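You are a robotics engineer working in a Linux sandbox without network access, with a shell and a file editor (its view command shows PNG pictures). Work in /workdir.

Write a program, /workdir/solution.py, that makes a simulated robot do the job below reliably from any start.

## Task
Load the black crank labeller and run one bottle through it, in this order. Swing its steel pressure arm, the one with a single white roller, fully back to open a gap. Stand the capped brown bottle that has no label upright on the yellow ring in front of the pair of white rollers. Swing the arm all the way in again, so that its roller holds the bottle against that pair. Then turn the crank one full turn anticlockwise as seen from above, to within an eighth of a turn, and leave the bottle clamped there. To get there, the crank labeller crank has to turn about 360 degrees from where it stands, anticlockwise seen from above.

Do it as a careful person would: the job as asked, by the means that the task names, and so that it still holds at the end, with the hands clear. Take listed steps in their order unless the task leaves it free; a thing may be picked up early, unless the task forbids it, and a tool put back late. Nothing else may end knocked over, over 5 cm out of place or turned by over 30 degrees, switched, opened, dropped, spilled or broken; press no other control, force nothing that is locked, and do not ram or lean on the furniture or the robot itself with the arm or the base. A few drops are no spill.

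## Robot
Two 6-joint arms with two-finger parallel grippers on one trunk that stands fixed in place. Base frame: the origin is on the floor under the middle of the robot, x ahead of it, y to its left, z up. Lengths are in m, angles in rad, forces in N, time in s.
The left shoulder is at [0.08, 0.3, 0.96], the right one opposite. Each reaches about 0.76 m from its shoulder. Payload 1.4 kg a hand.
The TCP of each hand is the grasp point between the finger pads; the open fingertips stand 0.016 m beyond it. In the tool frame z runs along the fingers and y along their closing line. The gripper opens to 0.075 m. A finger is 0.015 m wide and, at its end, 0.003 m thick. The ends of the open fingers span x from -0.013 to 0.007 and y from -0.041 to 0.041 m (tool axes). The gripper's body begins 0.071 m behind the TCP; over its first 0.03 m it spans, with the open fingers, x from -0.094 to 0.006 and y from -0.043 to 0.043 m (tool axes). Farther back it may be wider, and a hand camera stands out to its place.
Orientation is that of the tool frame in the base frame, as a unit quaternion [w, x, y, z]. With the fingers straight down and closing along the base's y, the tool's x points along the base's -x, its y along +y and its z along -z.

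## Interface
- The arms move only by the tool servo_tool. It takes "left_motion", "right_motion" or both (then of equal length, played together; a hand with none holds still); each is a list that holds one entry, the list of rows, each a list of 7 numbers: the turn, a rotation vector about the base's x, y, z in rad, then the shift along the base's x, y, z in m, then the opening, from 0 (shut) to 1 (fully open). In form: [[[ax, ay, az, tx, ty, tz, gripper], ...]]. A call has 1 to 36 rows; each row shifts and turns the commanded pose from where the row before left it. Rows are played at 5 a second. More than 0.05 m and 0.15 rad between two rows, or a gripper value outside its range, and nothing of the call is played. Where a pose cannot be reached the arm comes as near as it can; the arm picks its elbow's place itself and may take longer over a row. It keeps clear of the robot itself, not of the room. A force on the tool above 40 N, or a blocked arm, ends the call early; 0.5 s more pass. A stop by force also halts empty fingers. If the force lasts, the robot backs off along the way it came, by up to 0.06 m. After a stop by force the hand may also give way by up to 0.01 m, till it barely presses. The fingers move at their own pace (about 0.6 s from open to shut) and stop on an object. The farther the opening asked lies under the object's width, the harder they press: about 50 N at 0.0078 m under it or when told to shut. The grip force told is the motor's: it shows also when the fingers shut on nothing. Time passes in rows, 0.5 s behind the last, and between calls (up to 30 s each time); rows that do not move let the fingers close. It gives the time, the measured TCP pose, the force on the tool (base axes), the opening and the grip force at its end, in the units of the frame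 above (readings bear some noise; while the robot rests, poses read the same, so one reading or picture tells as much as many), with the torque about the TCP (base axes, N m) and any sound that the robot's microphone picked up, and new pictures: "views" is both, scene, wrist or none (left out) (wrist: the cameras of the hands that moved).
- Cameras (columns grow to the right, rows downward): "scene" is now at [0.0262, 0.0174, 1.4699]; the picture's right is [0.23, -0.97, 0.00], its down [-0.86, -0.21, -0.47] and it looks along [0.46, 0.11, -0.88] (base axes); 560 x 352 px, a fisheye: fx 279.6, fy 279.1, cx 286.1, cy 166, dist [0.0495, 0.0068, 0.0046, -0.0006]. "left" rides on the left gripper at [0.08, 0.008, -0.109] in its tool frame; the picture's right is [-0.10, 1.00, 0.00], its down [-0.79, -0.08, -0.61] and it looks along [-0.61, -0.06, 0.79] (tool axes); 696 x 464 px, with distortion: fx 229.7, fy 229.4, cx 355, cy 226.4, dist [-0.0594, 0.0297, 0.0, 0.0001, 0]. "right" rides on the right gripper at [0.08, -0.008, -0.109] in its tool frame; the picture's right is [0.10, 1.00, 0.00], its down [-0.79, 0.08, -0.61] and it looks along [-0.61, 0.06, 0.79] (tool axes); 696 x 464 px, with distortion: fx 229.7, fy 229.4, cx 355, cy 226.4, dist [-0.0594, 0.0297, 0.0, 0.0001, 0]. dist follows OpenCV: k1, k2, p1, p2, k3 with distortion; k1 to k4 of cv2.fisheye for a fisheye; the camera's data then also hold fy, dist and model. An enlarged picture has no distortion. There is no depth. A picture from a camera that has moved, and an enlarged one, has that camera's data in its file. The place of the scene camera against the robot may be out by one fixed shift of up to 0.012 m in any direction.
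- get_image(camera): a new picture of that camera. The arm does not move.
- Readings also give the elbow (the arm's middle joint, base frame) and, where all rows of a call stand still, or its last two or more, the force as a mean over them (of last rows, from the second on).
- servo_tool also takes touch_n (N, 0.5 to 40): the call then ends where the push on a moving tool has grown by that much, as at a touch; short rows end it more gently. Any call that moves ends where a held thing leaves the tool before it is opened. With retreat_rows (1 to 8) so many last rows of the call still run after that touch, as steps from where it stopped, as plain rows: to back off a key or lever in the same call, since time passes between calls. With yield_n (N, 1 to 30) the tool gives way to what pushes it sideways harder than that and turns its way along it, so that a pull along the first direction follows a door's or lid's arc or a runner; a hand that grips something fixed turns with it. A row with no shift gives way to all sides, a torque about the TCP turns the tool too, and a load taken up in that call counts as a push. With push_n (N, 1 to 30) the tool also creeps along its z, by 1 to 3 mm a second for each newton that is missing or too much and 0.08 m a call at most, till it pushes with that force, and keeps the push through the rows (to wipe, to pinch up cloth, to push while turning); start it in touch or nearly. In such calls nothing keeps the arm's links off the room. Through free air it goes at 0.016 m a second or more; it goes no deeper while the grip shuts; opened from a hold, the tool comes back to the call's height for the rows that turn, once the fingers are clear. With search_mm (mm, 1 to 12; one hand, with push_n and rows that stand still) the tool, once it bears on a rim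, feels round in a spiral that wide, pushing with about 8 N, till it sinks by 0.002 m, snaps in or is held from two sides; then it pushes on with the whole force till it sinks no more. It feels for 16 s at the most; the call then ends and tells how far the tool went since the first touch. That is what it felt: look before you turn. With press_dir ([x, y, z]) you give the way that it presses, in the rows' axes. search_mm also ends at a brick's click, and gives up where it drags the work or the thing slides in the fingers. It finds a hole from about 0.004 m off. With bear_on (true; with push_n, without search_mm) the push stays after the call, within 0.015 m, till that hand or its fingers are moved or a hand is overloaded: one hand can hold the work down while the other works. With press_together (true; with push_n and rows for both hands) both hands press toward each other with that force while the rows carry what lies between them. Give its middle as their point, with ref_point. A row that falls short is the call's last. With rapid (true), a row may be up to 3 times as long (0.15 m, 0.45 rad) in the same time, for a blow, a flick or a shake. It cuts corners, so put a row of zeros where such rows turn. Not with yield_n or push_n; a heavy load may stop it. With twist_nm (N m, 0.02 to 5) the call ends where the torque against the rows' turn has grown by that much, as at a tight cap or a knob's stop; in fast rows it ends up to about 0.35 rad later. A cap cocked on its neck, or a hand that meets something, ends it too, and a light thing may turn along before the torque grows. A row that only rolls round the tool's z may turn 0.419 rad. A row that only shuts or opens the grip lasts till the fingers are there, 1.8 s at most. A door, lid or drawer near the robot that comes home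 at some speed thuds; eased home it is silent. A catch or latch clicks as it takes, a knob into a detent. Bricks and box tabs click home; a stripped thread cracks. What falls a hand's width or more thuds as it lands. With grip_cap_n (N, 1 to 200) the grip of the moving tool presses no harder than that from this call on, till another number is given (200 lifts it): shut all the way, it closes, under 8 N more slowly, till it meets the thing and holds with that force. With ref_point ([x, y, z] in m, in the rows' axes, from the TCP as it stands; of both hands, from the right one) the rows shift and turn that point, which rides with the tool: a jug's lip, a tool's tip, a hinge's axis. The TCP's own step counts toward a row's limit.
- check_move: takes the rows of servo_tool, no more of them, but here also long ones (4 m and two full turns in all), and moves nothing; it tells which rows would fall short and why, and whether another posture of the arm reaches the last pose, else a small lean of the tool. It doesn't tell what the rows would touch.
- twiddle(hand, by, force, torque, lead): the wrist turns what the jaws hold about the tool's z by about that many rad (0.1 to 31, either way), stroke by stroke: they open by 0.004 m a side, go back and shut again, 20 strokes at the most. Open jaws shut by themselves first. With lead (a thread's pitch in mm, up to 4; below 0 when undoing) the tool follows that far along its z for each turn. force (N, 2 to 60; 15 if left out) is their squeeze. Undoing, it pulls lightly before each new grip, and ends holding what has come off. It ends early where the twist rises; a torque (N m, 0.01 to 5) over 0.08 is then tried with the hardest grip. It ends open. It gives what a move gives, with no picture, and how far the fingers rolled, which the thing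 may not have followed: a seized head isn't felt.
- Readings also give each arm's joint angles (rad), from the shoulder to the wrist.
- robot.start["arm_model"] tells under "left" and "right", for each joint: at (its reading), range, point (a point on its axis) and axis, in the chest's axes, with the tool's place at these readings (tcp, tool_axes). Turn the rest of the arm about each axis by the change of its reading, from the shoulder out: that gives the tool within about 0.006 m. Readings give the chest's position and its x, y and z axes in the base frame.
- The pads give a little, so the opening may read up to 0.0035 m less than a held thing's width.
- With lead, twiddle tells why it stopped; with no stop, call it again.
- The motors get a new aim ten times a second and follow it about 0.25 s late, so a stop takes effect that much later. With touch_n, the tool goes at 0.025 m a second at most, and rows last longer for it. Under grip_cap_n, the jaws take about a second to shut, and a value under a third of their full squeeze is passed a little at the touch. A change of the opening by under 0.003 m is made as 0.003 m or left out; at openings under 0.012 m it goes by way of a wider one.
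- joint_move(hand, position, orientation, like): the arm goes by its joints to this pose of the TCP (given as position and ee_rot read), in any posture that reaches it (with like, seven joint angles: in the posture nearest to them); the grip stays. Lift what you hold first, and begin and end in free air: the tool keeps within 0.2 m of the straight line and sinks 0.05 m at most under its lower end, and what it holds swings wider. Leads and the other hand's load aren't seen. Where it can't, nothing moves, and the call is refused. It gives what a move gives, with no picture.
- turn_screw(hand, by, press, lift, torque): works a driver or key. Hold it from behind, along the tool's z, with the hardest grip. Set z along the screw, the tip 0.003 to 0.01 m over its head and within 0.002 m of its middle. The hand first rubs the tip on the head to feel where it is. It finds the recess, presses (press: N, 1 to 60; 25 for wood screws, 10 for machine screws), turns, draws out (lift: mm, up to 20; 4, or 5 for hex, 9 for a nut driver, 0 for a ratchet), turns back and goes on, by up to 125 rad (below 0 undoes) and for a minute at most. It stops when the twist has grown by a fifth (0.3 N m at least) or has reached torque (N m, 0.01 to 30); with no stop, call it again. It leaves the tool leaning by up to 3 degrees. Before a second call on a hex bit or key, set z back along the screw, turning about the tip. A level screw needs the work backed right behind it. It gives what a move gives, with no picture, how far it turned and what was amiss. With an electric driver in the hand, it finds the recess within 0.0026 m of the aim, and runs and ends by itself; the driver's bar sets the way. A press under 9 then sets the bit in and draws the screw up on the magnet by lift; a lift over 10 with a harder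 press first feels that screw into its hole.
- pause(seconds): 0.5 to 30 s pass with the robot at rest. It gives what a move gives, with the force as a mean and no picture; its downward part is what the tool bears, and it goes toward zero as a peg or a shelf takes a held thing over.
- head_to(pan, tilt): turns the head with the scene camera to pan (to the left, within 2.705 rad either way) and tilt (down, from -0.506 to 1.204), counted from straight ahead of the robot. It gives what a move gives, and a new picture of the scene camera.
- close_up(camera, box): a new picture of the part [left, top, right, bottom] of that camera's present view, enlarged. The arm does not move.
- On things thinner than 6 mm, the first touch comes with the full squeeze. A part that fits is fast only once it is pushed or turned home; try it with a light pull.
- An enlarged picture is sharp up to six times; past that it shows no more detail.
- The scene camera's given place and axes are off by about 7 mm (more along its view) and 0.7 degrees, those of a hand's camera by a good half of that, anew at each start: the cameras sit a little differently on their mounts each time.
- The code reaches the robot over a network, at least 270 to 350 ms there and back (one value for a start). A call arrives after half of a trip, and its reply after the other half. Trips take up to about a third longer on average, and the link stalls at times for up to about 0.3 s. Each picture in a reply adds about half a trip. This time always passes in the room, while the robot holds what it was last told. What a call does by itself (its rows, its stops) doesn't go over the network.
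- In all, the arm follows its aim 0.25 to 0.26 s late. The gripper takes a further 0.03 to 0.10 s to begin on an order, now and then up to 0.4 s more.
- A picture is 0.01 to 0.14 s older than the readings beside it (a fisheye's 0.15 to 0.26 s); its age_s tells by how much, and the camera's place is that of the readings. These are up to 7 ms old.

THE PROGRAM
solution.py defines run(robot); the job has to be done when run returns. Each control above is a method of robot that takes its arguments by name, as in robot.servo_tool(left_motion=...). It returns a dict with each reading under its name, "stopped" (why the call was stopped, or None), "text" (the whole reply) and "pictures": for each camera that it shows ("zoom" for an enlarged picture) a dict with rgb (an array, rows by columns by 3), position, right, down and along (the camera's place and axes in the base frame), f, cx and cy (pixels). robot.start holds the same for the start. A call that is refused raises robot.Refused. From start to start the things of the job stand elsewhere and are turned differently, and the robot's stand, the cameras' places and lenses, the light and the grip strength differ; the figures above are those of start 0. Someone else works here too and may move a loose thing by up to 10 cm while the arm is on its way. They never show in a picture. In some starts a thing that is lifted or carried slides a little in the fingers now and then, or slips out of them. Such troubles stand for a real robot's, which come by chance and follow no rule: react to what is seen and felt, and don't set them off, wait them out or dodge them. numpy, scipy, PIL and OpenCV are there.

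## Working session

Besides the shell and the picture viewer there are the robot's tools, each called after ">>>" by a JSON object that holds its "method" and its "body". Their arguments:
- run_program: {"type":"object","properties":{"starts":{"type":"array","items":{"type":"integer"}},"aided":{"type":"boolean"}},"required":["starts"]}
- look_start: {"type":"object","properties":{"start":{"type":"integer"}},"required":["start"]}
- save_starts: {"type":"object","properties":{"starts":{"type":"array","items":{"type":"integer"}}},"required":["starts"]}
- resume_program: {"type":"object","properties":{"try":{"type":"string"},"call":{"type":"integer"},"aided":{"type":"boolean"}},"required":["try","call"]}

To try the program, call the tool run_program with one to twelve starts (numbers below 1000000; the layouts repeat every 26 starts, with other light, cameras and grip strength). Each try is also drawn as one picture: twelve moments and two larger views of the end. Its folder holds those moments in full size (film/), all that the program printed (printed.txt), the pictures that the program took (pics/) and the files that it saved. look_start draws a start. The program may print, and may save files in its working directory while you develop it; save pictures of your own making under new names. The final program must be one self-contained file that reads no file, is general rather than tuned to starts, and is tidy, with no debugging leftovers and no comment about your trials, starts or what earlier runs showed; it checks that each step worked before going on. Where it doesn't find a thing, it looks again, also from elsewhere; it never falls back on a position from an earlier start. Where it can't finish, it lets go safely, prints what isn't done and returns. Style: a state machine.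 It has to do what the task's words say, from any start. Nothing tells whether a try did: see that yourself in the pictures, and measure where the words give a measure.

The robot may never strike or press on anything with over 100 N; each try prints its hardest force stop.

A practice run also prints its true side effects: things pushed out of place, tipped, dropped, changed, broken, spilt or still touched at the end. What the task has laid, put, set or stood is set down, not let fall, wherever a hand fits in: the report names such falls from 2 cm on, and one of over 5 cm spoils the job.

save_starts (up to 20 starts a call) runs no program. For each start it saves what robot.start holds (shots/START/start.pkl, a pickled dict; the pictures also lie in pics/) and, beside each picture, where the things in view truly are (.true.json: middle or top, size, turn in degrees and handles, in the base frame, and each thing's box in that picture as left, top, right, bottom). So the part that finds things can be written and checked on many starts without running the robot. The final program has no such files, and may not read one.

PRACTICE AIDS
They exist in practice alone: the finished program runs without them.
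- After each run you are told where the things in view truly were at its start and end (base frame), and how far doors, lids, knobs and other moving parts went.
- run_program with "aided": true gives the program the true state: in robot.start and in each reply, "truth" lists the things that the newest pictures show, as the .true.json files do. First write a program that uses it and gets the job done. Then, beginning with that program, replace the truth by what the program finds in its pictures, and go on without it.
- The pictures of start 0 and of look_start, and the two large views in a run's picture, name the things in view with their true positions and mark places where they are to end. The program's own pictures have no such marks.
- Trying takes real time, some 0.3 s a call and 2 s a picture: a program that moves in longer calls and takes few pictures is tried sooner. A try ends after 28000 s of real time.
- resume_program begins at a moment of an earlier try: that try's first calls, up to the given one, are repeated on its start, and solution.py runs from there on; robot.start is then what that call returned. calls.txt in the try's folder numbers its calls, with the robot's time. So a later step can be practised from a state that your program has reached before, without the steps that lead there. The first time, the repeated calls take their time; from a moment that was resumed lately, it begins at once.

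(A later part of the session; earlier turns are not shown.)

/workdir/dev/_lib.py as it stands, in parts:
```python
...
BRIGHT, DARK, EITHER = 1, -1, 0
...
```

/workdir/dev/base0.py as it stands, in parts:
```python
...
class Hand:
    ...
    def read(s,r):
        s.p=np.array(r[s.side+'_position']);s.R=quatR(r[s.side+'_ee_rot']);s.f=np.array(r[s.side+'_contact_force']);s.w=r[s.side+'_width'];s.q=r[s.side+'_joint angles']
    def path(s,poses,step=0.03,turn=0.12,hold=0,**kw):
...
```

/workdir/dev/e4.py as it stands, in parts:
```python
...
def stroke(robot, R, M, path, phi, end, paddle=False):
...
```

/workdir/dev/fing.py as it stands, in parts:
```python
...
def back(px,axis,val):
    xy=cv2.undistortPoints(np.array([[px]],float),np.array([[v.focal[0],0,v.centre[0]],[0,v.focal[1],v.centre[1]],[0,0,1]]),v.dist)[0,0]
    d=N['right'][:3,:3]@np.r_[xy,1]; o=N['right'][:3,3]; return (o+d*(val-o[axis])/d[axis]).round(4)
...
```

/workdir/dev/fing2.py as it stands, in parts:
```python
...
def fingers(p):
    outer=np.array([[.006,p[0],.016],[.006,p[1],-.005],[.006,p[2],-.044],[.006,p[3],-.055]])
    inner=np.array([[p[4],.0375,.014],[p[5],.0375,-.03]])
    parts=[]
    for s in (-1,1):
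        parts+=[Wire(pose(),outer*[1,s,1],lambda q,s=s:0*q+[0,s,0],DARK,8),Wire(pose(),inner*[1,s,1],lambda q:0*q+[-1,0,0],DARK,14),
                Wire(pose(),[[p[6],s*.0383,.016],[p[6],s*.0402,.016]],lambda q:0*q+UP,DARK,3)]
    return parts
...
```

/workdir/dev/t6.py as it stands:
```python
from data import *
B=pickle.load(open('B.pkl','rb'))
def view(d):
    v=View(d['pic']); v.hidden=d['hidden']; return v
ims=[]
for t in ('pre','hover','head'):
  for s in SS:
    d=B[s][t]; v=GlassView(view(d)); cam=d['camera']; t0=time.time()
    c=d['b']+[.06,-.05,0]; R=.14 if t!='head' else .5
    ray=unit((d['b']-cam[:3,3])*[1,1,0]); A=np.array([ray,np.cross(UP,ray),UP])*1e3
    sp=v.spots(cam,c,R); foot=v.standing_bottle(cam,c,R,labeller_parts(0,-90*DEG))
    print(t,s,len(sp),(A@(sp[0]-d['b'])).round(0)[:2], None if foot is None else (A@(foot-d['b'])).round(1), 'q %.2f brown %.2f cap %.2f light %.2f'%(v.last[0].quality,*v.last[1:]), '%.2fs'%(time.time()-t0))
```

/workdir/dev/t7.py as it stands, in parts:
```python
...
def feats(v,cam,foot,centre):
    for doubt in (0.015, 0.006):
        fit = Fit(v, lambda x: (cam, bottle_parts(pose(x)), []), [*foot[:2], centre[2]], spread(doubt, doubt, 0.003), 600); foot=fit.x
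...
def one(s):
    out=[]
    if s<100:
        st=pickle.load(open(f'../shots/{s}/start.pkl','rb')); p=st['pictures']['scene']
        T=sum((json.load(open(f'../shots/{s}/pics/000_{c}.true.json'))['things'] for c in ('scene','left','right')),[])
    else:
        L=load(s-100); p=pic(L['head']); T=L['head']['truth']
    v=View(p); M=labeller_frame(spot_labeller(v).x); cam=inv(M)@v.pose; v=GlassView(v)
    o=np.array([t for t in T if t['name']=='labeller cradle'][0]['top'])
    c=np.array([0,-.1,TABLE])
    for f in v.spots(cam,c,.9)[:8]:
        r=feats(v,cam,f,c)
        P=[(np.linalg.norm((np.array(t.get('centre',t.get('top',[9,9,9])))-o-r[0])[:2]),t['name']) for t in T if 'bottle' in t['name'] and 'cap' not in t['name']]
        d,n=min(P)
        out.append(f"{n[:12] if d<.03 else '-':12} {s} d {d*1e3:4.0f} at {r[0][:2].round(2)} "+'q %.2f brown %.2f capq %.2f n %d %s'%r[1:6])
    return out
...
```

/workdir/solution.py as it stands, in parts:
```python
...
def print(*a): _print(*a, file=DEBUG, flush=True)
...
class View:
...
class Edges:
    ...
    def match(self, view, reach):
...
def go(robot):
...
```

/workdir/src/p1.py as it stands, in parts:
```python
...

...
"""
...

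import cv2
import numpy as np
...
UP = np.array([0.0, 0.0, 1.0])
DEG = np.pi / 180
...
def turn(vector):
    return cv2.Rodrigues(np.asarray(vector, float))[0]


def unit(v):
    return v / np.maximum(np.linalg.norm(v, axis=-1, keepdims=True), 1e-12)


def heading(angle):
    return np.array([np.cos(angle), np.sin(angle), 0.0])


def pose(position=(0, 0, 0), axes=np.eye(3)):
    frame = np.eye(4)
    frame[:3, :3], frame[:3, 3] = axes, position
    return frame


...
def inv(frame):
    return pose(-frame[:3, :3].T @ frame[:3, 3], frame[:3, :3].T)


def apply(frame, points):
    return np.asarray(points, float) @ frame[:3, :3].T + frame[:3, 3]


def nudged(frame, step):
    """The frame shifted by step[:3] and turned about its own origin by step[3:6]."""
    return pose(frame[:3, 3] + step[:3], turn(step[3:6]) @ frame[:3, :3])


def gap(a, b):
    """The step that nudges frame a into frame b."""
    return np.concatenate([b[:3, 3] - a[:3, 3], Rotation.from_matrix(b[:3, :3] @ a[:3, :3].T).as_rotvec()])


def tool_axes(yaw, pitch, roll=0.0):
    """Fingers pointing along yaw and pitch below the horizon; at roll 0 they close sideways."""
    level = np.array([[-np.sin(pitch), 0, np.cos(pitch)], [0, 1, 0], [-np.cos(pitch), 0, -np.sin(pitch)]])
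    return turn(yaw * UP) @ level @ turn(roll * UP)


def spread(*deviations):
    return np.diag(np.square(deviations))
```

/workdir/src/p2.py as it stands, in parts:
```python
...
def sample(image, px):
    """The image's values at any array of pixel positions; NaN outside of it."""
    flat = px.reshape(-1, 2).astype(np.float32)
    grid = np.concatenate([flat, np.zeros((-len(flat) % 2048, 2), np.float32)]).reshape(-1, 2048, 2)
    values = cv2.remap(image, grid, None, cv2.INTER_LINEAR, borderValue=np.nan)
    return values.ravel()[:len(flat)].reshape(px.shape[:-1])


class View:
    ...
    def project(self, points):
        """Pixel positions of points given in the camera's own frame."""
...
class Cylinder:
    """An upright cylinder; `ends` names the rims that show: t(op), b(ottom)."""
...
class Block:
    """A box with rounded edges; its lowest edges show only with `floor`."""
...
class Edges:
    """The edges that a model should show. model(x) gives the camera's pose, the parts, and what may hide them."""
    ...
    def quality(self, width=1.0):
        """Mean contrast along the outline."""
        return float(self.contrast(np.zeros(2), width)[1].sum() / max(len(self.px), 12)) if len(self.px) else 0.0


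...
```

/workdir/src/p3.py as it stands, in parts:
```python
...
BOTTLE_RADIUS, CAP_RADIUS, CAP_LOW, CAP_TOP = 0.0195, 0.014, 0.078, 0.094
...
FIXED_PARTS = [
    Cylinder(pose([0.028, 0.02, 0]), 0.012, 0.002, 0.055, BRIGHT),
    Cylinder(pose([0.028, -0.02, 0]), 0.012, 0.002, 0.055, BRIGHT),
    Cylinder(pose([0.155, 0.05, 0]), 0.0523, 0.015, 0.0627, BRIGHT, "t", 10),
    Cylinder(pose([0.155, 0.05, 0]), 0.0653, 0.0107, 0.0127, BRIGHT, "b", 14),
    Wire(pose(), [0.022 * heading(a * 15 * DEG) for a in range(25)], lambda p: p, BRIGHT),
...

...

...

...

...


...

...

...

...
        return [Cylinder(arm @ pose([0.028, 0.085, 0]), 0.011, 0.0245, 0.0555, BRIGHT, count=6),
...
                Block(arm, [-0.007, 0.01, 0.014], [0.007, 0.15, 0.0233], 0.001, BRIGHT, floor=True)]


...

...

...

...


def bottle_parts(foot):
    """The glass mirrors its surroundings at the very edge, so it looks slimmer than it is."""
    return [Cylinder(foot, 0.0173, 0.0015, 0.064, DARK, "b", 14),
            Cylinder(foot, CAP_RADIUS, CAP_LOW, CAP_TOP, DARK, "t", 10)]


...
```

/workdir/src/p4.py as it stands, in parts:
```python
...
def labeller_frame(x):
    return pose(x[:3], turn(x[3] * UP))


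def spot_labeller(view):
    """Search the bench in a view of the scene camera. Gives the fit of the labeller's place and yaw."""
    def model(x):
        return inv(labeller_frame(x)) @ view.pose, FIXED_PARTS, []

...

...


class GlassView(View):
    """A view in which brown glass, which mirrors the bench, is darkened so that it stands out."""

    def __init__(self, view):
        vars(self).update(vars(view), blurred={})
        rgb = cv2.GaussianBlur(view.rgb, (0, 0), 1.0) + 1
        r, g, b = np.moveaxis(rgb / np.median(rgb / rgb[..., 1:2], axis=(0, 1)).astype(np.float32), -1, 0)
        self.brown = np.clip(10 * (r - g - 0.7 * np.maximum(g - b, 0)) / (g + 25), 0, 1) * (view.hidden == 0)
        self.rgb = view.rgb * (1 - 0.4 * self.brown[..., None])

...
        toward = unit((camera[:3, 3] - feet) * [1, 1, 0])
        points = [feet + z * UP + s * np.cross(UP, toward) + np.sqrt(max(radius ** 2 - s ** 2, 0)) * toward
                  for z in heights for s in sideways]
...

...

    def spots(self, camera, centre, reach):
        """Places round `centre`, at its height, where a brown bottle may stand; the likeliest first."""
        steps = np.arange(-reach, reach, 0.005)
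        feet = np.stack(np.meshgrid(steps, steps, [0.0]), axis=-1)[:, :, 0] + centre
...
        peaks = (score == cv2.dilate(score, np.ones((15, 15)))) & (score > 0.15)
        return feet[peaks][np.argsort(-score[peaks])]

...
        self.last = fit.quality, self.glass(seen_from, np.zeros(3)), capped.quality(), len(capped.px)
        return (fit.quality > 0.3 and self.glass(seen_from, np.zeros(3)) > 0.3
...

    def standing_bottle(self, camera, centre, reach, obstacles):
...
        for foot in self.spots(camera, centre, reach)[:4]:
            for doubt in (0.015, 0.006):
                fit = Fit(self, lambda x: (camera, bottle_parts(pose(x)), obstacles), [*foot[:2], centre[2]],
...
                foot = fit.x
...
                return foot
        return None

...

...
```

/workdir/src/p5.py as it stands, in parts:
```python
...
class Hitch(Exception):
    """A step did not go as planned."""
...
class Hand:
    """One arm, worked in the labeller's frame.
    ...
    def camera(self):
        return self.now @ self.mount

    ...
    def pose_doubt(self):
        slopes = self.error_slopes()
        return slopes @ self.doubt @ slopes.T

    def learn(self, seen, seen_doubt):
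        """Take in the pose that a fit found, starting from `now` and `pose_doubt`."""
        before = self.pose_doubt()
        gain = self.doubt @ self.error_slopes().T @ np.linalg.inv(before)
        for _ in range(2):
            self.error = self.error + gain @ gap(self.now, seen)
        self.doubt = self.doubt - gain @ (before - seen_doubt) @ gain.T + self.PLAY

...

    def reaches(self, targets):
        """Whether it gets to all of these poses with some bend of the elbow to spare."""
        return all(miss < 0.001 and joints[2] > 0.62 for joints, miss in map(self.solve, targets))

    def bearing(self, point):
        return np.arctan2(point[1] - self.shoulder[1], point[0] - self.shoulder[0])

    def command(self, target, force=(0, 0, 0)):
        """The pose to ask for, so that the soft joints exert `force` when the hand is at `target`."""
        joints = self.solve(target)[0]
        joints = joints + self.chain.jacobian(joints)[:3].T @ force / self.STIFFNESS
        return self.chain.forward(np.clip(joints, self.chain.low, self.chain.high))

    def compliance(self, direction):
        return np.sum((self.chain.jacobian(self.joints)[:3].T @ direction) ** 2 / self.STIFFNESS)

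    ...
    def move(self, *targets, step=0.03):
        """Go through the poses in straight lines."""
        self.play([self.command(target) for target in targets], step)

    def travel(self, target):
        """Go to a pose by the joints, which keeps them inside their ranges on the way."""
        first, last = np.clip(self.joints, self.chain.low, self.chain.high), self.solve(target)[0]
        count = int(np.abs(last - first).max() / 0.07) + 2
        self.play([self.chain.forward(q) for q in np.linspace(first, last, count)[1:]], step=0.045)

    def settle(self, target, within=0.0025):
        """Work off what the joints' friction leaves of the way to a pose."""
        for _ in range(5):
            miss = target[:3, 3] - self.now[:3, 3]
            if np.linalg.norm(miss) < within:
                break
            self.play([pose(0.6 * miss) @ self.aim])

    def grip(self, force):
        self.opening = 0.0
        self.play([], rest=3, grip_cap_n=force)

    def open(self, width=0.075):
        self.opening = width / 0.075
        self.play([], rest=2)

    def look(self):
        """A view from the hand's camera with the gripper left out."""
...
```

```bash
cd /workdir && python - <<'EOF'
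s=open('src/p1.py').read()
s='''"""Load the crank labeller with the unlabelled bottle and turn its crank once.

Outline models of the labeller and the bottle are fitted to the camera pictures. The fits tell where
the things are, and also correct the arms' inexact readings. The left hand works the pressure arm and
the bottle, the right hand the crank. The state machine is the class Job at the end.
"""
from collections import Counter

'''+s
open('src/p1.py','w').write(s)

s=open('src/p3.py').read()
a=s.index('def post_place'); b=s.index('def bottle_parts')
s=s[:a]+'''class Lever:
    """A part that turns about an upright axis. At angle 0 its handle lies in the direction `zero`."""

    pivot = radius = zero = angle = None

    def handle(self, angle, height=0.0):
        return self.pivot + self.radius * heading(angle + self.zero) + height * UP

    def tangent(self, angle):
        return heading(angle + self.zero + 90 * DEG)


class PressureArm(Lever):
    """Its angle is 0 when it is all the way in, and BACK when it is fully back."""

    pivot, radius, zero = np.array([-0.05, -0.085, 0.0]), 0.16, 90 * DEG
    BACK, CLAMPING, POST_TOP = 50 * DEG, 2.6 * DEG, 0.0916

    def candidates(self):
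        return np.arange(-1, 52) * DEG

    def parts(self, angle):
        arm = pose(self.pivot, turn(angle * UP))
        return [Cylinder(arm @ pose([0.028, 0.085, 0]), 0.011, 0.0245, 0.0555, BRIGHT, count=6),
                Cylinder(pose(self.handle(angle)), 0.009, 0.025, self.POST_TOP, DARK, "t"),
                Block(arm, [-0.007, 0.01, 0.014], [0.007, 0.15, 0.0233], 0.001, BRIGHT, floor=True)]


class Crank(Lever):
    """Its angle is counted on, anticlockwise, past full turns."""

    pivot, radius, zero = np.array([0.04, -0.165, 0.0]), 0.055, 0.0
    KNOB_RADIUS = 0.0116

    def candidates(self):
        return (self.angle or 0.0) + np.arange(-180, 180, 2) * DEG

    def parts(self, angle):
        return [Cylinder(pose(self.handle(angle)), self.KNOB_RADIUS, 0.14, 0.1855, DARK, "t", 10)]


'''+s[b:]
s=s.replace('''ARM_PIVOT, POST_RADIUS, POST_TOP = np.array([-0.05, -0.085, 0.0]), 0.16, 0.0916
ARM_BACK = 50 * DEG
CRANK_PIVOT, CRANK_RADIUS, KNOB_RADIUS = np.array([0.04, -0.165, 0.0]), 0.055, 0.0116
''','')
open('src/p3.py','w').write(s)

s=open('src/p4.py').read()
a=s.index('def scan'); b=s.index('class GlassView')
s=s[:a]+'''def spot_lever(view, camera, lever):
    """The angle at which a lever fits the view best, or None if it does not show."""
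    angles = lever.candidates()
    scores = [Edges(view, lambda a: (camera, lever.parts(a), FIXED_PARTS), angle).quality(1.5) for angle in angles]
    return angles[np.argmax(scores)] if max(scores) > 0.2 else None


'''+s[b:]
a=s.index('    def standing_bottle')
s=s[:a]+'''    def is_bottle(self, fit):
        """Whether a fitted outline holds brown glass from foot to shoulder, so no label, under a cap."""
        camera, (glass, cap), obstacles = fit.edges.model(fit.x)
        seen_from = inv(glass.frame) @ camera
        capped = Edges(self, lambda _: (camera, [cap], obstacles), None)
        self.last = fit.quality, self.glass(seen_from, np.zeros(3)).mean(), capped.quality(), len(capped.px)
        return (fit.quality > 0.3 and self.glass(seen_from, np.zeros(3)).mean() > 0.3
                and (len(capped.px) < 12 or capped.quality() > 0.15))

    def standing_bottle(self, camera, centre, reach, obstacles):
        """The foot of the bottle, if it stands within reach of `centre` and at its height; else None."""
        for foot in self.spots(camera, centre, reach)[:4]:
            for doubt in (0.015, 0.006):
                fit = Fit(self, lambda x: (camera, bottle_parts(pose(x)), obstacles), [*foot[:2], centre[2]],
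                          spread(doubt, doubt, 0.004), 1000)
                foot = fit.x
            if self.is_bottle(fit):
                return foot
        return None

    def held_bottle(self, mount, held):
        """The bottle's frame in the tool frame, if it hangs in the fingers about as `held` has it; else None."""
        def placed(x):
            return nudged(np.eye(4), x) @ held

        fit = Fit(self, lambda x: (mount, bottle_parts(placed(x)), []), np.zeros(6),
                  spread(0.004, 0.0015, 0.004, 1.5 * DEG, 2 * DEG, 1.5 * DEG))
        return placed(fit.x) if self.is_bottle(fit) else None
'''
a=s.index('    def facing'); b=s.index('    def is_bottle')
s=s[:a]+'''    def facing(self, camera, feet, heights, sideways, radius):
        """Mean brownness of the side that upright cylinders at `feet` turn to the camera."""
        toward = unit((camera[:3, 3] - feet) * [1, 1, 0])
        points = [feet + z * UP + s * np.cross(UP, toward) + np.sqrt(max(radius ** 2 - s ** 2, 0)) * toward
                  for z in heights for s in sideways]
        return np.nan_to_num(sample(self.brown, self.project(apply(inv(camera), points)))).mean(axis=0)

    def glass(self, camera, feet):
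        return self.facing(camera, feet, np.linspace(0.01, 0.07, 6), (-0.012, 0, 0.012), BOTTLE_RADIUS)

    def spots(self, camera, centre, reach):
        """Places round `centre`, at its height, where a brown bottle may stand; the likeliest first."""
        steps = np.arange(-reach, reach, 0.005)
        feet = np.stack(np.meshgrid(steps, steps, [0.0]), axis=-1)[:, :, 0] + centre
        score = (self.glass(camera, feet) - 0.7 * self.facing(camera, feet, (0.01, 0.03, 0.05, 0.07), (-0.026, 0.026), 0)
                 - 0.5 * self.facing(camera, feet, (-0.01, 0.088), (-0.006, 0, 0.006), CAP_RADIUS))
        peaks = (score == cv2.dilate(score, np.ones((15, 15)))) & (score > 0.15)
        return feet[peaks][np.argsort(-score[peaks])]

'''+s[b:].replace('self.glass(seen_from, np.zeros(3)).mean()','self.glass(seen_from, np.zeros(3))')
open('src/p4.py','w').write(s)
EOF
cat >> dev/data.py <<'EOF'
def labeller_parts(s,c): return FIXED_PARTS+PressureArm().parts(s)+Crank().parts(c)
EOF
cd dev && export OMP_NUM_THREADS=1 OPENBLAS_NUM_THREADS=1 && python - <<'EOF'
s=open('t7.py').read()
a=s.index("    grey=v.grey"); b=s.index('def one')
s=s[:a]+"    ok=v.is_bottle(fit)\n    return (foot,*v.last,ok)\n"+s[b:]
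s=s.replace("'q %.2f brown %.2f p25 %.2f cap %.2f top %.2f light %.2f'%r[1:7]","'q %.2f brown %.2f capq %.2f n %d %s'%r[1:6]")
open('t7.py','w').write(s)
EOF
python t7.py > t7.txt; grep -v '^- ' t7.txt | awk '!/^unl/ || NR%3==0'; grep -c '^- ' t7.txt;  grep '^- ' t7.txt | grep True; python t6.py 2>&1 | tail -3
```

```text
mint syrup b 103 d   28 at [-0.21 -0.96] q 0.52 brown 0.35 capq 0.30 n 30 True
open amber b 101 d    7 at [-0.22  0.25] q 0.35 brown 0.39 capq 0.17 n 30 True
open amber b 104 d    7 at [-0.23  0.53] q 0.42 brown 0.75 capq -0.02 n 30 False
open amber b 105 d    1 at [-0.2   0.27] q 0.27 brown 0.49 capq 0.02 n 30 False
open amber b 107 d   30 at [-0.22  0.29] q 0.30 brown 0.03 capq 0.28 n 30 False
open amber b 108 d    5 at [-0.23  0.27] q 0.25 brown 0.23 capq -0.20 n 30 False
open amber b 118 d    4 at [-0.2   0.54] q 0.40 brown 0.62 capq 0.00 n 30 False
open amber b 118 d   27 at [-0.22  0.25] q 0.21 brown 0.17 capq 0.36 n 30 False
open amber b 120 d    2 at [-0.23  0.27] q 0.42 brown 0.70 capq -0.00 n 30 False
open amber b 120 d    3 at [-0.23  0.54] q 0.35 brown 0.51 capq -0.00 n 30 False
open amber b 14 d   24 at [-0.23  0.29] q 0.28 brown 0.04 capq 0.28 n 30 False
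open amber b 20 d    1 at [-0.23  0.27] q 0.32 brown 0.65 capq -0.09 n 30 False
open amber b 22 d   25 at [-0.24  0.29] q 0.26 brown 0.03 capq 0.31 n 30 False
open amber b 8 d    4 at [-0.23  0.27] q 0.33 brown 0.28 capq -0.16 n 30 False
unlabelled f 0 d    2 at [-0.2  -0.28] q 0.59 brown 0.66 capq 0.60 n 30 True
unlabelled f 102 d    1 at [-0.22 -0.28] q 0.66 brown 0.60 capq 0.69 n 30 True
unlabelled f 105 d    1 at [-0.22 -0.28] q 0.65 brown 0.62 capq 0.68 n 30 True
unlabelled f 108 d    2 at [-0.21 -0.3 ] q 0.62 brown 0.64 capq 0.63 n 30 True
unlabelled f 120 d    1 at [-0.23 -0.27] q 0.65 brown 0.51 capq 0.66 n 30 True
unlabelled f 18 d    1 at [-0.2 -0.3] q 0.65 brown 0.52 capq 0.65 n 30 True
unlabelled f 22 d    0 at [-0.23 -0.28] q 0.68 brown 0.61 capq 0.68 n 30 True
unlabelled f 6 d    1 at [-0.22 -0.27] q 0.60 brown 0.64 capq 0.60 n 30 True
82
-            104 d  645 at [ 0.41 -0.99] q 0.30 brown 0.53 capq 0.32 n 30 True
-            118 d  628 at [ 0.38 -1.04] q 0.40 brown 0.45 capq 0.51 n 30 True
-            120 d  603 at [ 0.36 -1.01] q 0.37 brown 0.46 capq 0.51 n 30 True
-            18 d  582 at [ 0.35 -0.99] q 0.33 brown 0.47 capq 0.25 n 30 True
-            22 d  583 at [ 0.36 -0.98] q 0.36 brown 0.40 capq 0.59 n 30 True
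-            24 d  267 at [-0.22  0.55] q 0.50 brown 0.32 capq 0.00 n 0 True
    print(t,s,len(sp),(A@(sp[0]-d['b'])).round(0)[:2], None if foot is None else (A@(foot-d['b'])).round(1), 'q %.2f brown %.2f cap %.2f light %.2f'%(v.last[0].quality,*v.last[1:]), '%.2fs'%(time.time()-t0))
                                                                                                                                                      ^^^^^^^^^^^^^^^^^
AttributeError: 'float' object has no attribute 'quality'
```

```bash
cd /workdir && python - <<'EOF'
s=open('src/p4.py').read()
a=s.index('    def is_bottle')
s=s[:a]+'''    def holds_glass(self, fit):
        """Whether a fitted outline is a real one and brown from foot to shoulder, so without a label."""
        camera, (glass, _), _ = fit.edges.model(fit.x)
        return fit.quality > 0.3 and self.glass(inv(glass.frame) @ camera, np.zeros(3)) > 0.3

    def standing_bottle(self, camera, centre, reach, obstacles, among_others=False):
        """The foot of the bottle, if it stands within reach of `centre` and at its height; else None."""
        for foot in self.spots(camera, centre, reach)[:4]:
            for doubt in (0.015, 0.006):
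                fit = Fit(self, lambda x: (camera, bottle_parts(pose(x)), obstacles), [*foot[:2], centre[2]],
                          spread(doubt, doubt, 0.004), 1000)
                foot = fit.x
            cap = Edges(self, lambda x: (camera, bottle_parts(pose(x))[1:], obstacles), foot)
            if self.holds_glass(fit) and (not among_others or min(fit.quality, cap.quality()) > 0.42):
                return foot
        return None

    def held_bottle(self, mount, held):
        """The bottle's frame in the tool frame, if it hangs in the fingers about as `held` has it; else None."""
        def placed(x):
            return nudged(np.eye(4), x) @ held

        fit = Fit(self, lambda x: (mount, bottle_parts(placed(x)), []), np.zeros(6),
                  spread(0.004, 0.0015, 0.004, 1.5 * DEG, 2 * DEG, 1.5 * DEG))
        return placed(fit.x) if self.holds_glass(fit) else None
'''
open('src/p4.py','w').write(s)

s=open('src/p5.py').read()
s=s.replace('''    def reaches(self, targets):
        """Whether it gets to all of these poses with some bend of the elbow to spare."""
        return all(miss < 0.001 and joints[2] > 0.62 for joints, miss in map(self.solve, targets))
''','''    def steepest(self, poses_at, most):
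        """The steepest pitch at which it gets to all of poses_at(pitch) with some bend of the elbow to spare."""
        for pitch in np.arange(most, 0, -3 * DEG):
            if all(miss < 0.001 and joints[2] > 0.62 for joints, miss in map(self.solve, poses_at(pitch))):
                return pitch
        return 0.0
''')
s=s.replace('''    def grip(self, force):''','''    def withdraw(self, back, up=0.0):
        away = backed(self.now, back)
        self.move(away, pose(up * UP) @ away, step=0.02)

    def drive(self, lever, path, goal, stride, limit):
        """Lead a lever along the hand poses path(angle) to the goal, leaning on it the harder the more it lags."""
        way, force = np.sign(goal - lever.angle), 2.0
        for _ in range(20):
            ahead = lever.angle + way * min(stride, way * (goal - lever.angle) + 0.15 * stride)
            self.play([self.command(path(angle), way * force * lever.tangent(angle))
                       for angle in np.linspace(lever.angle, ahead, 4)[1:]], rest=2)
            before, at, near = lever.angle, self.now[:2, 3], lever.angle + stride * np.linspace(-2, 4, 121)[::int(way)] * way
            lever.angle = min(near, key=lambda angle: np.linalg.norm(path(angle)[:2, 3] - at))
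            if way * (goal - lever.angle) < 0.2 * stride or (force == limit and way * (lever.angle - before) < 0.1 * stride):
                break
            lag = way * (ahead - lever.angle) * lever.radius
            force = float(np.clip(force + 0.7 * lag / self.compliance(lever.tangent(lever.angle)), -0.3 * limit, limit))
        self.move(path(lever.angle), step=0.015)

    def grip(self, force):''')
s=s.replace("np.linspace(-2, 4, 121)[::int(way)] * way","np.linspace(-2, 4, 121) * way")
open('src/p5.py','w').write(s)

s=open('src/p1.py').read()
s=s.replace('''def spread(''','''def backed(tool, distance):
    return tool @ pose([0, 0, -distance])


def spread(''')
open('src/p1.py','w').write(s)
EOF
cat > src/p6.py <<'EOF'


# ---------------------------------------------------------------- the job

LOOKOUT = {"left": pose([-0.2, 0.03, 0.19], tool_axes(-20 * DEG, 45 * DEG)),
           "right": pose([-0.12, -0.29, 0.21], tool_axes(20 * DEG, 30 * DEG))}
PARKING = {"left": pose([-0.27, 0.2, 0.2], tool_axes(0, 55 * DEG)),
           "right": pose([-0.27, -0.46, 0.22], tool_axes(10 * DEG, 55 * DEG))}
HEAD_POSES = [(0.0, 0.8), (-0.4, 0.85), (0.4, 0.85), (0.0, 1.05), (0.0, 0.55)]

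RING, RING_YAW = np.array([-0.001, 0.0, 0.0]), -28 * DEG
CLAMPED = np.array([0.004, 0.0, 0.0])
BENCH = np.array([-0.1, -0.1, TABLE])
BESIDE_DECK = np.array([-0.115, -0.11, TABLE + 0.02])
CAP_GRIP = 0.0895

# Strokes on the crank, in degrees from the direction in which the right arm reaches for it: the crank's
# angle at start and end, the hand's yaw at start and end, and whether the hand pushes instead of gripping.
# On the far side it has to lie on its side and push, or its camera would meet the gearbox.
STROKES = [(-182, -117, -28, 20, False), (-117, -58, -18, 15, False), (-58, 56, -20, 20, True),
           (56, 110, -16, 26, False), (110, 178, -28, 26, False)]


class Job:
    """The state machine. Each state is a method that gives the next state, or None when the work ends."""

    def __init__(self, robot):
        self.robot = robot
        self.labeller = self.left = self.right = self.working = None
        self.arm, self.crank = PressureArm(), Crank()
        self.crank_goal = None
        self.bottle = None  # the place of its foot while it stands
        self.held = None  # its frame in the tool frame while it is held
        self.to_do = ["swing the pressure arm back", "stand the bottle on the ring",
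                      "swing the pressure arm in", "turn the crank"]
        self.steps_done = 0
        self.visits = Counter()

    def run(self):
        limits = {self.inspect: 30, self.inspect_crank: 20, self.turn_crank: 14, self.pick: 10, self.recover: 10}
        state = self.find_labeller
        while state:
            self.visits[state] += 1
            if self.visits[state] > limits.get(state, 6):
                state = self.give_up
            try:
                state = state()
            except (Hitch, self.robot.Refused) as hitch:
                print("Hitch:", hitch)
                state = self.recover
        left_over = self.to_do[self.steps_done:]
        print("Not done: " + "; ".join(left_over) if left_over else "Done: the bottle is clamped and the crank turned.")

    # looking

    def scene(self, head):
        return View(self.robot.head_to(pan=head[0], tilt=head[1])["pictures"]["scene"])

    def register(self, hand, view, lever=None):
        """Correct the hand's pose, and a lever's angle, by the labeller in its view. Tells whether it showed."""
        now = hand.now
        foot = now @ self.held if self.held is not None else None if self.bottle is None else pose(self.bottle)
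        in_front = [] if foot is None else [Cylinder(foot, BOTTLE_RADIUS + 0.001, 0, CAP_TOP, DARK)]

        def model(x):
            return nudged(now, x) @ hand.mount, FIXED_PARTS + (lever.parts(lever.angle + x[6]) if lever else []), in_front

        fit = Fit(view, model, np.zeros(7), block_diag(hand.pose_doubt(), spread(0.002 / lever.radius if lever else 1)),
                  15000 if hand.doubt is hand.FIRST_DOUBT else 3000)
        if fit.quality < 0.3:
            return False
        hand.learn(nudged(now, fit.x), fit.cov[:6, :6])
        if lever:
            lever.angle += fit.x[6]
        return True

    def survey(self, hand, lever):
        """Look over the labeller with a hand's camera and measure a lever's angle. Gives the view."""
        self.working = hand
        for shift in ([0, 0, 0], [-0.03, 0.03, 0.02], [-0.03, -0.03, 0.0]):
            hand.travel(pose(shift) @ LOOKOUT[hand.side])
            view = hand.look()
            angle = spot_lever(view, hand.camera, lever) if self.register(hand, view) else None
            if angle is not None:
                lever.angle = angle
                self.register(hand, view, lever)
                return view
            hand.doubt = hand.FIRST_DOUBT
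        raise Hitch(f"the {hand.side} hand's camera does not find the labeller")

    def obstacles(self):
        return FIXED_PARTS + self.arm.parts(self.arm.angle)

    # states: deciding

    def find_labeller(self):
        for head in HEAD_POSES:
            fit = spot_labeller(self.scene(head))
            if fit.quality > 0.35:
                self.labeller = labeller_frame(fit.x)
                self.left, self.right = (Hand(self.robot, side, self.labeller) for side in ("left", "right"))
                return self.inspect
        print("The labeller is nowhere to be seen.")
        return None

    def inspect(self):
        """See how far the loading has got, and go on from there."""
        view = GlassView(self.survey(self.left, self.arm))
        self.bottle = view.standing_bottle(self.left.camera, RING, 0.08, self.obstacles())
        on_ring = self.bottle is not None and np.linalg.norm((self.bottle - CLAMPED / 2)[:2]) < 0.008
        if not on_ring:
            is_back = self.arm.angle > self.arm.BACK - 2 * DEG
            self.steps_done = int(is_back)
            return self.find_bottle if is_back else self.open_arm
        if self.arm.angle > self.arm.CLAMPING + 2.5 * DEG:
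            self.steps_done = 2
            return self.close_arm
        self.left.travel(PARKING["left"])
        if self.crank_goal is not None and self.crank.angle > self.crank_goal - 12 * DEG:
            self.steps_done = 4
            return None
        self.steps_done = 3
        self.right.travel(PARKING["right"])
        return self.inspect_crank

    # states: the pressure arm

    def open_arm(self):
        return self.swing_arm(self.arm.BACK)

    def close_arm(self):
        return self.swing_arm(self.arm.CLAMPING)

    def swing_arm(self, goal):
        hand, arm = self.left, self.arm

        def on_post(angle):
            return pose(arm.handle(angle, 0.072), tool_axes(angle - 30 * DEG, 55 * DEG))

        hand.travel(backed(on_post(arm.angle), 0.07))
        self.register(hand, hand.look(), arm)
        hand.move(on_post(arm.angle), step=0.02)
        hand.settle(on_post(arm.angle))
        hand.grip(60)
        if not 0.012 < hand.width < 0.026:
            raise Hitch("the fingers missed the pressure arm's handle")
        hand.drive(arm, on_post, goal, stride=8 * DEG, limit=25.0)
        hand.open()
        hand.withdraw(0.07)
        return self.inspect

    # states: the bottle

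    def find_bottle(self):
        if self.bottle is not None:
            return self.pick
        for head in HEAD_POSES:
            view = GlassView(self.scene(head))
            for centre, reach in ((BENCH, 0.6), (RING, 0.23)):
                self.bottle = view.standing_bottle(inv(self.labeller) @ view.pose, centre, reach, self.obstacles(), True)
                if self.bottle is not None:
                    return self.pick
            self.left.travel(PARKING["left"])
        print("The bottle is nowhere to be seen standing.")
        return self.give_up

    def pick(self):
        """Take the bottle by its cap, looking again at every stage since it may have been moved."""
        hand = self.left
        on_deck = self.bottle[2] > TABLE / 2
        level, yaw = (0.0, RING_YAW) if on_deck else (TABLE, hand.bearing(self.bottle))

        def on_cap(foot, yaw, pitch):
            return pose(foot + CAP_GRIP * UP, tool_axes(yaw, pitch))

        pitch = hand.steepest(lambda p: [on_cap(self.bottle, yaw, p), on_cap(RING + 0.06 * UP, RING_YAW, p)], 40 * DEG)
        for back, up in ((0.09, 0.05), (0.04, 0.0), (0.0, 0.0)):
            target = pose(up * UP) @ backed(on_cap(self.bottle, yaw, pitch), back)
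            if up:
                hand.travel(target)
            else:
                hand.move(target, step=0.02)
                hand.settle(target)
            expected = self.bottle
            self.bottle = GlassView(hand.look()).standing_bottle(hand.camera, np.array([*expected[:2], level]), 0.13,
                                                                 self.obstacles())
            if self.bottle is None or np.linalg.norm(self.bottle - expected) > 0.025:
                if not up:
                    hand.withdraw(0.09 - back, 0.05)
                return self.inspect if self.bottle is None else self.pick
        hand.settle(on_cap(self.bottle, yaw, pitch))
        hand.grip(40)
        self.held = inv(hand.now) @ pose(self.bottle, turn(yaw * UP))
        self.check_hold()
        return self.carry

    def holding(self, foot, yaw):
        """The hand's pose that has the held bottle upright at `foot`."""
        return pose(foot, turn(yaw * UP)) @ inv(self.held)

    def check_hold(self):
        """Measure how the bottle hangs in the fingers. Gives the view."""
        view = self.left.look()
        self.held = GlassView(view).held_bottle(self.left.mount, self.held) if self.left.width > 0.02 else None
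        if self.held is None:
            raise Hitch("the bottle is not in the fingers")
        return view

    def carry(self):
        """Bring the bottle over the ring, staying as low as the things on the way allow."""
        hand = self.left
        foot = (hand.now @ self.held)[:3, 3]
        if np.linalg.norm(foot[:2]) > 0.09:
            hand.move(pose(max(BESIDE_DECK[2] + 0.005 - foot[2], 0) * UP) @ hand.now, step=0.01)
            self.check_hold()
            hand.move(self.holding(BESIDE_DECK, RING_YAW), step=0.02)
            self.register(hand, self.check_hold())
            camera_height = (self.holding(RING, RING_YAW) @ hand.mount)[2, 3]
            height = max(0.05, self.arm.POST_TOP + 0.04 - camera_height)
            route = [[*BESIDE_DECK[:2], height], [-0.007, 0, height]]
        else:
            route = [[*foot[:2], 0.02], [-0.007, 0, 0.02]]
        hand.move(*(self.holding(point, RING_YAW) for point in route), step=0.02)
        self.register(hand, self.check_hold(), self.arm)
        return self.set_down

    def set_down(self):
        hand = self.left
        for point in ([-0.005, 0, 0.015], RING + 0.006 * UP):
            hand.move(self.holding(point, RING_YAW), step=0.01)
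            hand.settle(self.holding(point, RING_YAW), within=0.002)
            self.register(hand, self.check_hold(), self.arm)
        hand.settle(self.holding(RING + 0.005 * UP, RING_YAW), within=0.002)
        self.release(0.0)
        return self.inspect

    def release(self, level):
        """Lower the bottle until it stands on what lies at this height, and let go."""
        hand = self.left
        for _ in range(5):
            height = (hand.now @ self.held)[2, 3] - level
            hand.play([pose(-(max(height, 0) + 0.004) * UP) @ hand.aim], step=0.004, rest=2)
            sunk = height + level - (hand.now @ self.held)[2, 3]
            if height < 0.003 and sunk < 0.001:
                break
        self.bottle, self.held = (hand.now @ self.held)[:3, 3], None
        hand.play([hand.read], step=0.005)
        hand.open(0.045)
        hand.open()
        hand.withdraw(0.05, 0.05)

    # states: the crank

    def inspect_crank(self):
        self.survey(self.right, self.crank)
        if self.crank_goal is None:
            self.crank_goal = self.crank.angle + 360 * DEG
        if self.crank.angle < self.crank_goal - 12 * DEG:
            return self.turn_crank
        self.right.travel(PARKING["right"])
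        return self.inspect

    def turn_crank(self):
        """One stroke."""
        hand, crank = self.right, self.crank
        ahead = hand.bearing(crank.pivot)
        at = ((crank.angle - ahead) / DEG + 194) % 360 - 194
        first, last, *yaws, pushing = next(stroke for stroke in STROKES if at < stroke[1] - 12 + 1e-6)
        span = crank.angle + (np.array([first, last]) - at) * DEG
        goal = self.crank_goal if span[1] > self.crank_goal - 12 * DEG else span[1]

        def on_knob(angle, pitch):
            yaw = ahead + np.interp(angle, span, yaws) * DEG
            if pushing:
                flat = pose(crank.handle(angle, 0.168), tool_axes(yaw, pitch, 90 * DEG))
                return flat @ pose([-0.007 - crank.KNOB_RADIUS, 0, -0.004])
            return pose(crank.handle(angle, 0.163), tool_axes(yaw, pitch))

        pitch = hand.steepest(lambda p: [on_knob(a, p) for a in np.linspace(crank.angle, goal, 5)],
                              (5 if pushing else 20) * DEG)
        aside = pose([-0.018 if pushing else 0, 0, 0])
        if pushing:
            hand.grip(20)
        hand.travel(backed(on_knob(crank.angle, pitch) @ aside, 0.06))
        self.register(hand, hand.look(), crank)
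        hand.move(on_knob(crank.angle, pitch) @ aside, step=0.02)
        hand.settle(on_knob(crank.angle, pitch) @ aside, within=0.004)
        if not pushing:
            hand.grip(20)
            if not 0.015 < hand.width < 0.03:
                raise Hitch("the fingers missed the crank's knob")
        hand.drive(crank, lambda angle: on_knob(angle, pitch), goal, stride=18 * DEG, limit=10.0)
        if pushing:
            hand.move(on_knob(crank.angle, pitch) @ aside, step=0.015)
        else:
            hand.open()
        hand.withdraw(0.07)
        hand.opening = 1.0
        return self.inspect_crank

    # states: trouble

    def recover(self):
        """Get the working hand free, then look at things afresh."""
        hand = self.working
        if hand is None:
            return self.find_labeller
        if self.held is not None:
            self.check_hold()
            return self.carry
        hand.open()
        hand.withdraw(0.06, 0.04)
        return self.inspect_crank if hand is self.right else self.inspect

    def give_up(self):
        """Put down what is held and take the hands clear, as far as they go."""
        def put_down():
            if self.held is not None:
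                over = self.holding([*BESIDE_DECK[:2], max((self.left.now @ self.held)[2, 3], 0.05)], RING_YAW)
                self.left.move(pose([0, 0, over[2, 3] - self.left.now[2, 3]]) @ self.left.now, over,
                               self.holding(BESIDE_DECK, RING_YAW), step=0.02)
                self.release(TABLE)

        def let_go():
            self.working.open()
            self.working.withdraw(0.05, 0.04)

        def park():
            self.working.travel(PARKING[self.working.side])

        for step in (put_down, let_go, park) if self.working else ():
            try:
                step()
            except (Hitch, self.robot.Refused) as hitch:
                print("Hitch:", hitch)
        return None


def run(robot):
    Job(robot).run()
EOF
cat > dev/wrap.py <<'EOF'


# ---- dev logging
import pickle, time, os, traceback
from PIL import Image, ImageDraw
np.set_printoptions(precision=1, suppress=True, linewidth=200)
DEBUG = open('debug.txt', 'w')
def dbg(*a): print(*a, file=DEBUG, flush=True)
DEV = dict(truth={}, n=0, job=None, views=[], t=0)
def _note_truth(r):
    DEV['t'] = r.get('time_s', DEV['t'])
    for t in r.get('truth') or []: DEV['truth'][t['name']] = t
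def _truth():
    T = DEV['truth']
    if not T: return ''
    o = np.array(T.get('labeller cradle', {}).get('top', [0, 0, 0])); b = T.get('unlabelled full bottle')
    s = 'TRUE arm %.1f crank %.1f' % (50 - T.get('crank labeller pressure arm', {}).get('now', 999), T.get('crank labeller crank', {}).get('now', 999) - 90)
    if b: s += f" bottle {(np.array(b['centre']) - o - [0, 0, .047]) * 1e3} tilt {b.get('tilt')}"
    return s
_play = Hand.play
def play(self, aims, step=0.03, rest=1, **o):
    try:
        r = _play(self, aims, step, rest, **o)
    except Hitch as h:
        dbg('   HITCH', h, 'at', self.now[:3, 3] * 1e3, 'w', self.width, DEV.get('text', '')[-600:]); raise
    if aims or 'views' not in o:
        dbg('   ', self.side[0], 't %.0f' % r['time_s'], 'at', self.now[:3, 3] * 1e3, 'lag', gap(self.aim, self.read)[:3] * 1e3, 'F', np.array(r[self.side + '_contact_force']), 'w %.1f' % (self.width * 1e3), 'elb %.2f' % self.joints[2])
    return r
Hand.play = play
def _draw(e, text):
    v = e.view; rgb = (255 * (np.clip(v.rgb, 0, 255) / 255) ** .7).astype(np.uint8)
    rgb[v.hidden > 0, 2] = np.minimum(rgb[v.hidden > 0, 2].astype(int) + 40, 255)
    im = np.ascontiguousarray(rgb)
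    if len(e.px):
        off, st = e.match(2)
        for p, s, o in zip(e.px, st, off):
            cv2.circle(im, (int(p[0] * 16), int(p[1] * 16)), 14, (0, 255, 0) if s > .25 and abs(o) < .8 else (255, 255, 0) if s > .25 else (255, 0, 0), -1, cv2.LINE_AA, 4)
    im = Image.fromarray(im)
    if v.size[0] == 696: im = im.rotate(180)
    ImageDraw.Draw(im).text((4, 4), text, fill=(255, 0, 0))
    DEV['n'] += 1; im.save('f%03d.jpg' % DEV['n'], quality=88)
    return DEV['n']
_fit = Fit.__init__
def fit(self, *a, **k):
    _fit(self, *a, **k); DEV['fit'] = self
Fit.__init__ = fit
_reg = Job.register
def reg(self, hand, view, lever=None):
    ok = _reg(self, hand, view, lever); f = DEV['fit']
    n = _draw(f.edges, 'reg q %.2f' % f.quality)
    dbg(f'  f{n} REG', hand.side[0], 'OK' if ok else 'FAIL', 'q %.2f n %d' % (f.quality, len(f.edges.px)), 'step', f.x[:3] * 1e3, f.x[3:] / DEG, 'angle %.1f' % (lever.angle / DEG) if lever else '', _truth())
    return ok
Job.register = reg
_sb = GlassView.standing_bottle
def sb(self, camera, centre, reach, *a):
    DEV['fit'] = None; r = _sb(self, camera, centre, reach, *a); f = DEV['fit']
    n = _draw(f.edges, 'bottle') if f else 0
    dbg(f'  f{n} STANDING', None if r is None else r * 1e3, 'q %.2f brown %.2f' % (f.quality, self.glass(camera, f.x)) if f else 'no spot', _truth())
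    return r
GlassView.standing_bottle = sb
_hb = GlassView.held_bottle
def hb(self, mount, held):
    r = _hb(self, mount, held); f = DEV['fit']; n = _draw(f.edges, 'held'); P = f.edges.model(f.x)[1][0].frame; W = DEV['job'].left.now @ P
    dbg(f'  f{n} HELD', r is not None, 'q %.2f brown %.2f' % (f.quality, self.glass(inv(P) @ mount, np.zeros(3))), 'step', f.x[:3] * 1e3, f.x[3:] / DEG, 'tcp', inv(P)[:3, 3] * 1e3, 'foot', W[:3, 3] * 1e3, 'tilt', W[:2, 2] / DEG, _truth())
    return r
GlassView.held_bottle = hb
_steep = Hand.steepest
def steep(self, *a):
    p = _steep(self, *a); dbg('  pitch %.0f' % (p / DEG)); return p
Hand.steepest = steep
_drive = Hand.drive
def drive(self, lever, path, goal, **k):
    dbg('  drive %.0f -> %.0f' % (lever.angle / DEG, goal / DEG)); _drive(self, lever, path, goal, **k); dbg('  drove to %.1f' % (lever.angle / DEG))
Hand.drive = drive
def _state(name):
    f = getattr(Job, name)
    def g(self):
        dbg('STATE', name, 't %.0f' % DEV['t']); return f(self)
    setattr(Job, name, g)
for _n in 'find_labeller inspect open_arm close_arm find_bottle pick carry set_down inspect_crank turn_crank recover give_up'.split(): _state(_n)
class Spy:
    def __init__(s, robot): s.r, s.start, s.Refused = robot, robot.start, robot.Refused
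    def __getattr__(s, n):
        def call(**k):
            r = getattr(s.r, n)(**k); _note_truth(r); DEV['text'] = '|'.join(l for l in r['text'].split('\n') if ': [' not in l)
            if 'sound' in r['text'] or 'heard' in r['text']: dbg('    SOUND', [l for l in r['text'].split('\n') if 'sound' in l or 'heard' in l])
            return r
        return call
def run(robot):
    _note_truth(robot.start); DEV['job'] = job = Job(Spy(robot))
    try: job.run()
    except Exception: dbg(traceback.format_exc()); raise
EOF
cat > dev/build.sh <<'EOF'
#!/bin/bash
# build.sh [dev]
cd /workdir; cat src/p[1-6].py > solution.py
[ "$1" = dev ] && cat dev/wrap.py >> solution.py
python -c "import ast;ast.parse(open('solution.py').read())" && wc -l solution.py
EOF
chmod +x dev/build.sh; dev/build.sh dev
```

```text
1108 solution.py
```

>>> {"method": "run_program", "body": {"starts": [1], "aided": true}}

```text
start 1: the program ran to its end; ended at 352 s after 167 calls; force stops 0; side effects: none; picture: runs/014_start1/film.png
truly, at the start (base frame, m): crank labeller pressure arm middle [0.571, 0.183, 0.965], turned to 50.0 degrees (shut 0.0, open 50.0); unlabelled full bottle middle [0.42, -0.121, 0.945], turned -107.0 degrees; labeller cradle top [0.62, 0.16, 0.93], turned -90.0 degrees; crank labeller crank middle [0.66, -0.043, 1.067], turned to 0.0 degrees (shut 0.0, open 360.0); open amber bottle middle [0.4, 0.418, 0.945], turned 0.0 degrees; bottle cap middle [0.4, -0.7, 0.986], turned 0.0 degrees; ginger syrup bottle middle [0.4, -0.7, 0.945], turned 0.0 degrees; crank labeller pressure roller middle [0.598, 0.16, 0.97], turned to -0.0 degrees (shut 0.0, open 360.0); unshrunk neck band middle [0.49, -0.64, 0.912], turned 0.0 degrees; bottle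 cap middle [0.4, -0.78, 0.986], turned 0.0 degrees; mint syrup bottle middle [0.4, -0.78, 0.945], turned 0.0 degrees; crank labeller left drive roller middle [0.648, 0.18, 0.958], turned to 0.0 degrees (shut 0.0, open 360.0); unshrunk neck band middle [0.539, -0.647, 0.912], turned 0.0 degrees; unshrunk neck band middle [0.498, -0.704, 0.912], turned 0.0 degrees; crank labeller right drive roller middle [0.648, 0.14, 0.958], turned to 0.0 degrees (shut 0.0, open 360.0); bottle cap middle [0.42, -0.121, 0.986], turned -107.0 degrees
truly, at the end (base frame, m): crank labeller pressure arm middle [0.566, 0.183, 0.965], turned to 47.5 degrees (shut 0.0, open 50.0); unlabelled full bottle middle [0.624, 0.16, 0.976], turned -16.0 degrees; labeller cradle top [0.62, 0.16, 0.93], turned -90.0 degrees; crank labeller crank middle [0.659, -0.043, 1.067], turned to 358.0 degrees (shut 0.0, open 360.0); open amber bottle middle [0.4, 0.418, 0.945], turned 0.0 degrees; shrink oven door middle [0.658, -0.355, 1.039], turned to 0.0 degrees (shut 0.0, open 120.0); crank labeller pressure roller middle [0.594, 0.161, 0.97], turned to 507.6 degrees (shut 0.0, open 360.0); bottle cap middle [0.624, 0.16, 1.016], turned -16.0 degrees; open amber bottle middle [0.4, 0.688, 0.945], turned 0.0 degrees; shrink oven heat dial middle [0.658, -0.525, 1.078], turned to -0.0 degrees (shut 0.0, open 120.0); crank labeller left drive roller middle [0.648, 0.18, 0.958], turned to 481.8 degrees (shut 0.0, open 360.0); shrink oven run button middle [0.667, -0.505, 1.0], slid to -0.0 (shut 0.0, open 0.004); crank labeller right drive roller middle [0.648, 0.14, 0.958], turned to 480.9 degrees (shut 0.0, open 360.0); air rinser power switch middle [0.717, 0.515, 1.03], turned to 0.0 degrees (shut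 0.0, open 90.0); bottle cap middle [0.4, -0.7, 0.986], turned 0.0 degrees; unshrunk neck band middle [0.49, -0.64, 0.912], turned 0.0 degrees
truly, parts that move: crank labeller pressure arm turns from 0 (shut) to 50 (open) degrees: 50 at the start, -0 to 50 on the way, 47.5 at the end; crank labeller crank turns from 0 (shut) to 360 (open) degrees: 0 at the start, 0 to 358 on the way, 358 at the end; crank labeller pressure roller turns from 0 (shut) to 360 (open) degrees: -0 at the start, -3.5 to 509 on the way, 507.6 at the end; crank labeller left drive roller turns from 0 (shut) to 360 (open) degrees: 0 at the start, -2.1 to 481.8 on the way, 481.8 at the end; crank labeller right drive roller turns from 0 (shut) to 360 (open) degrees: 0 at the start, -6.5 to 480.9 on the way, 480.9 at the end; crank labeller label reel turns from 0 (shut) to 360 (open) degrees: 0 at the start, 0 to 106.3 on the way, 106.3 at the end; air rinser power switch turns from 0 (shut) to 90 (open) degrees: 0 at the start, 0 to 0 on the way, 0 at the end; air rinser rinse button slides from 0 (shut) to 4 (open) mm: -0 at the start, -0 to -0 on the way, -0 at the end
Done: the bottle is clamped and the crank turned.
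```

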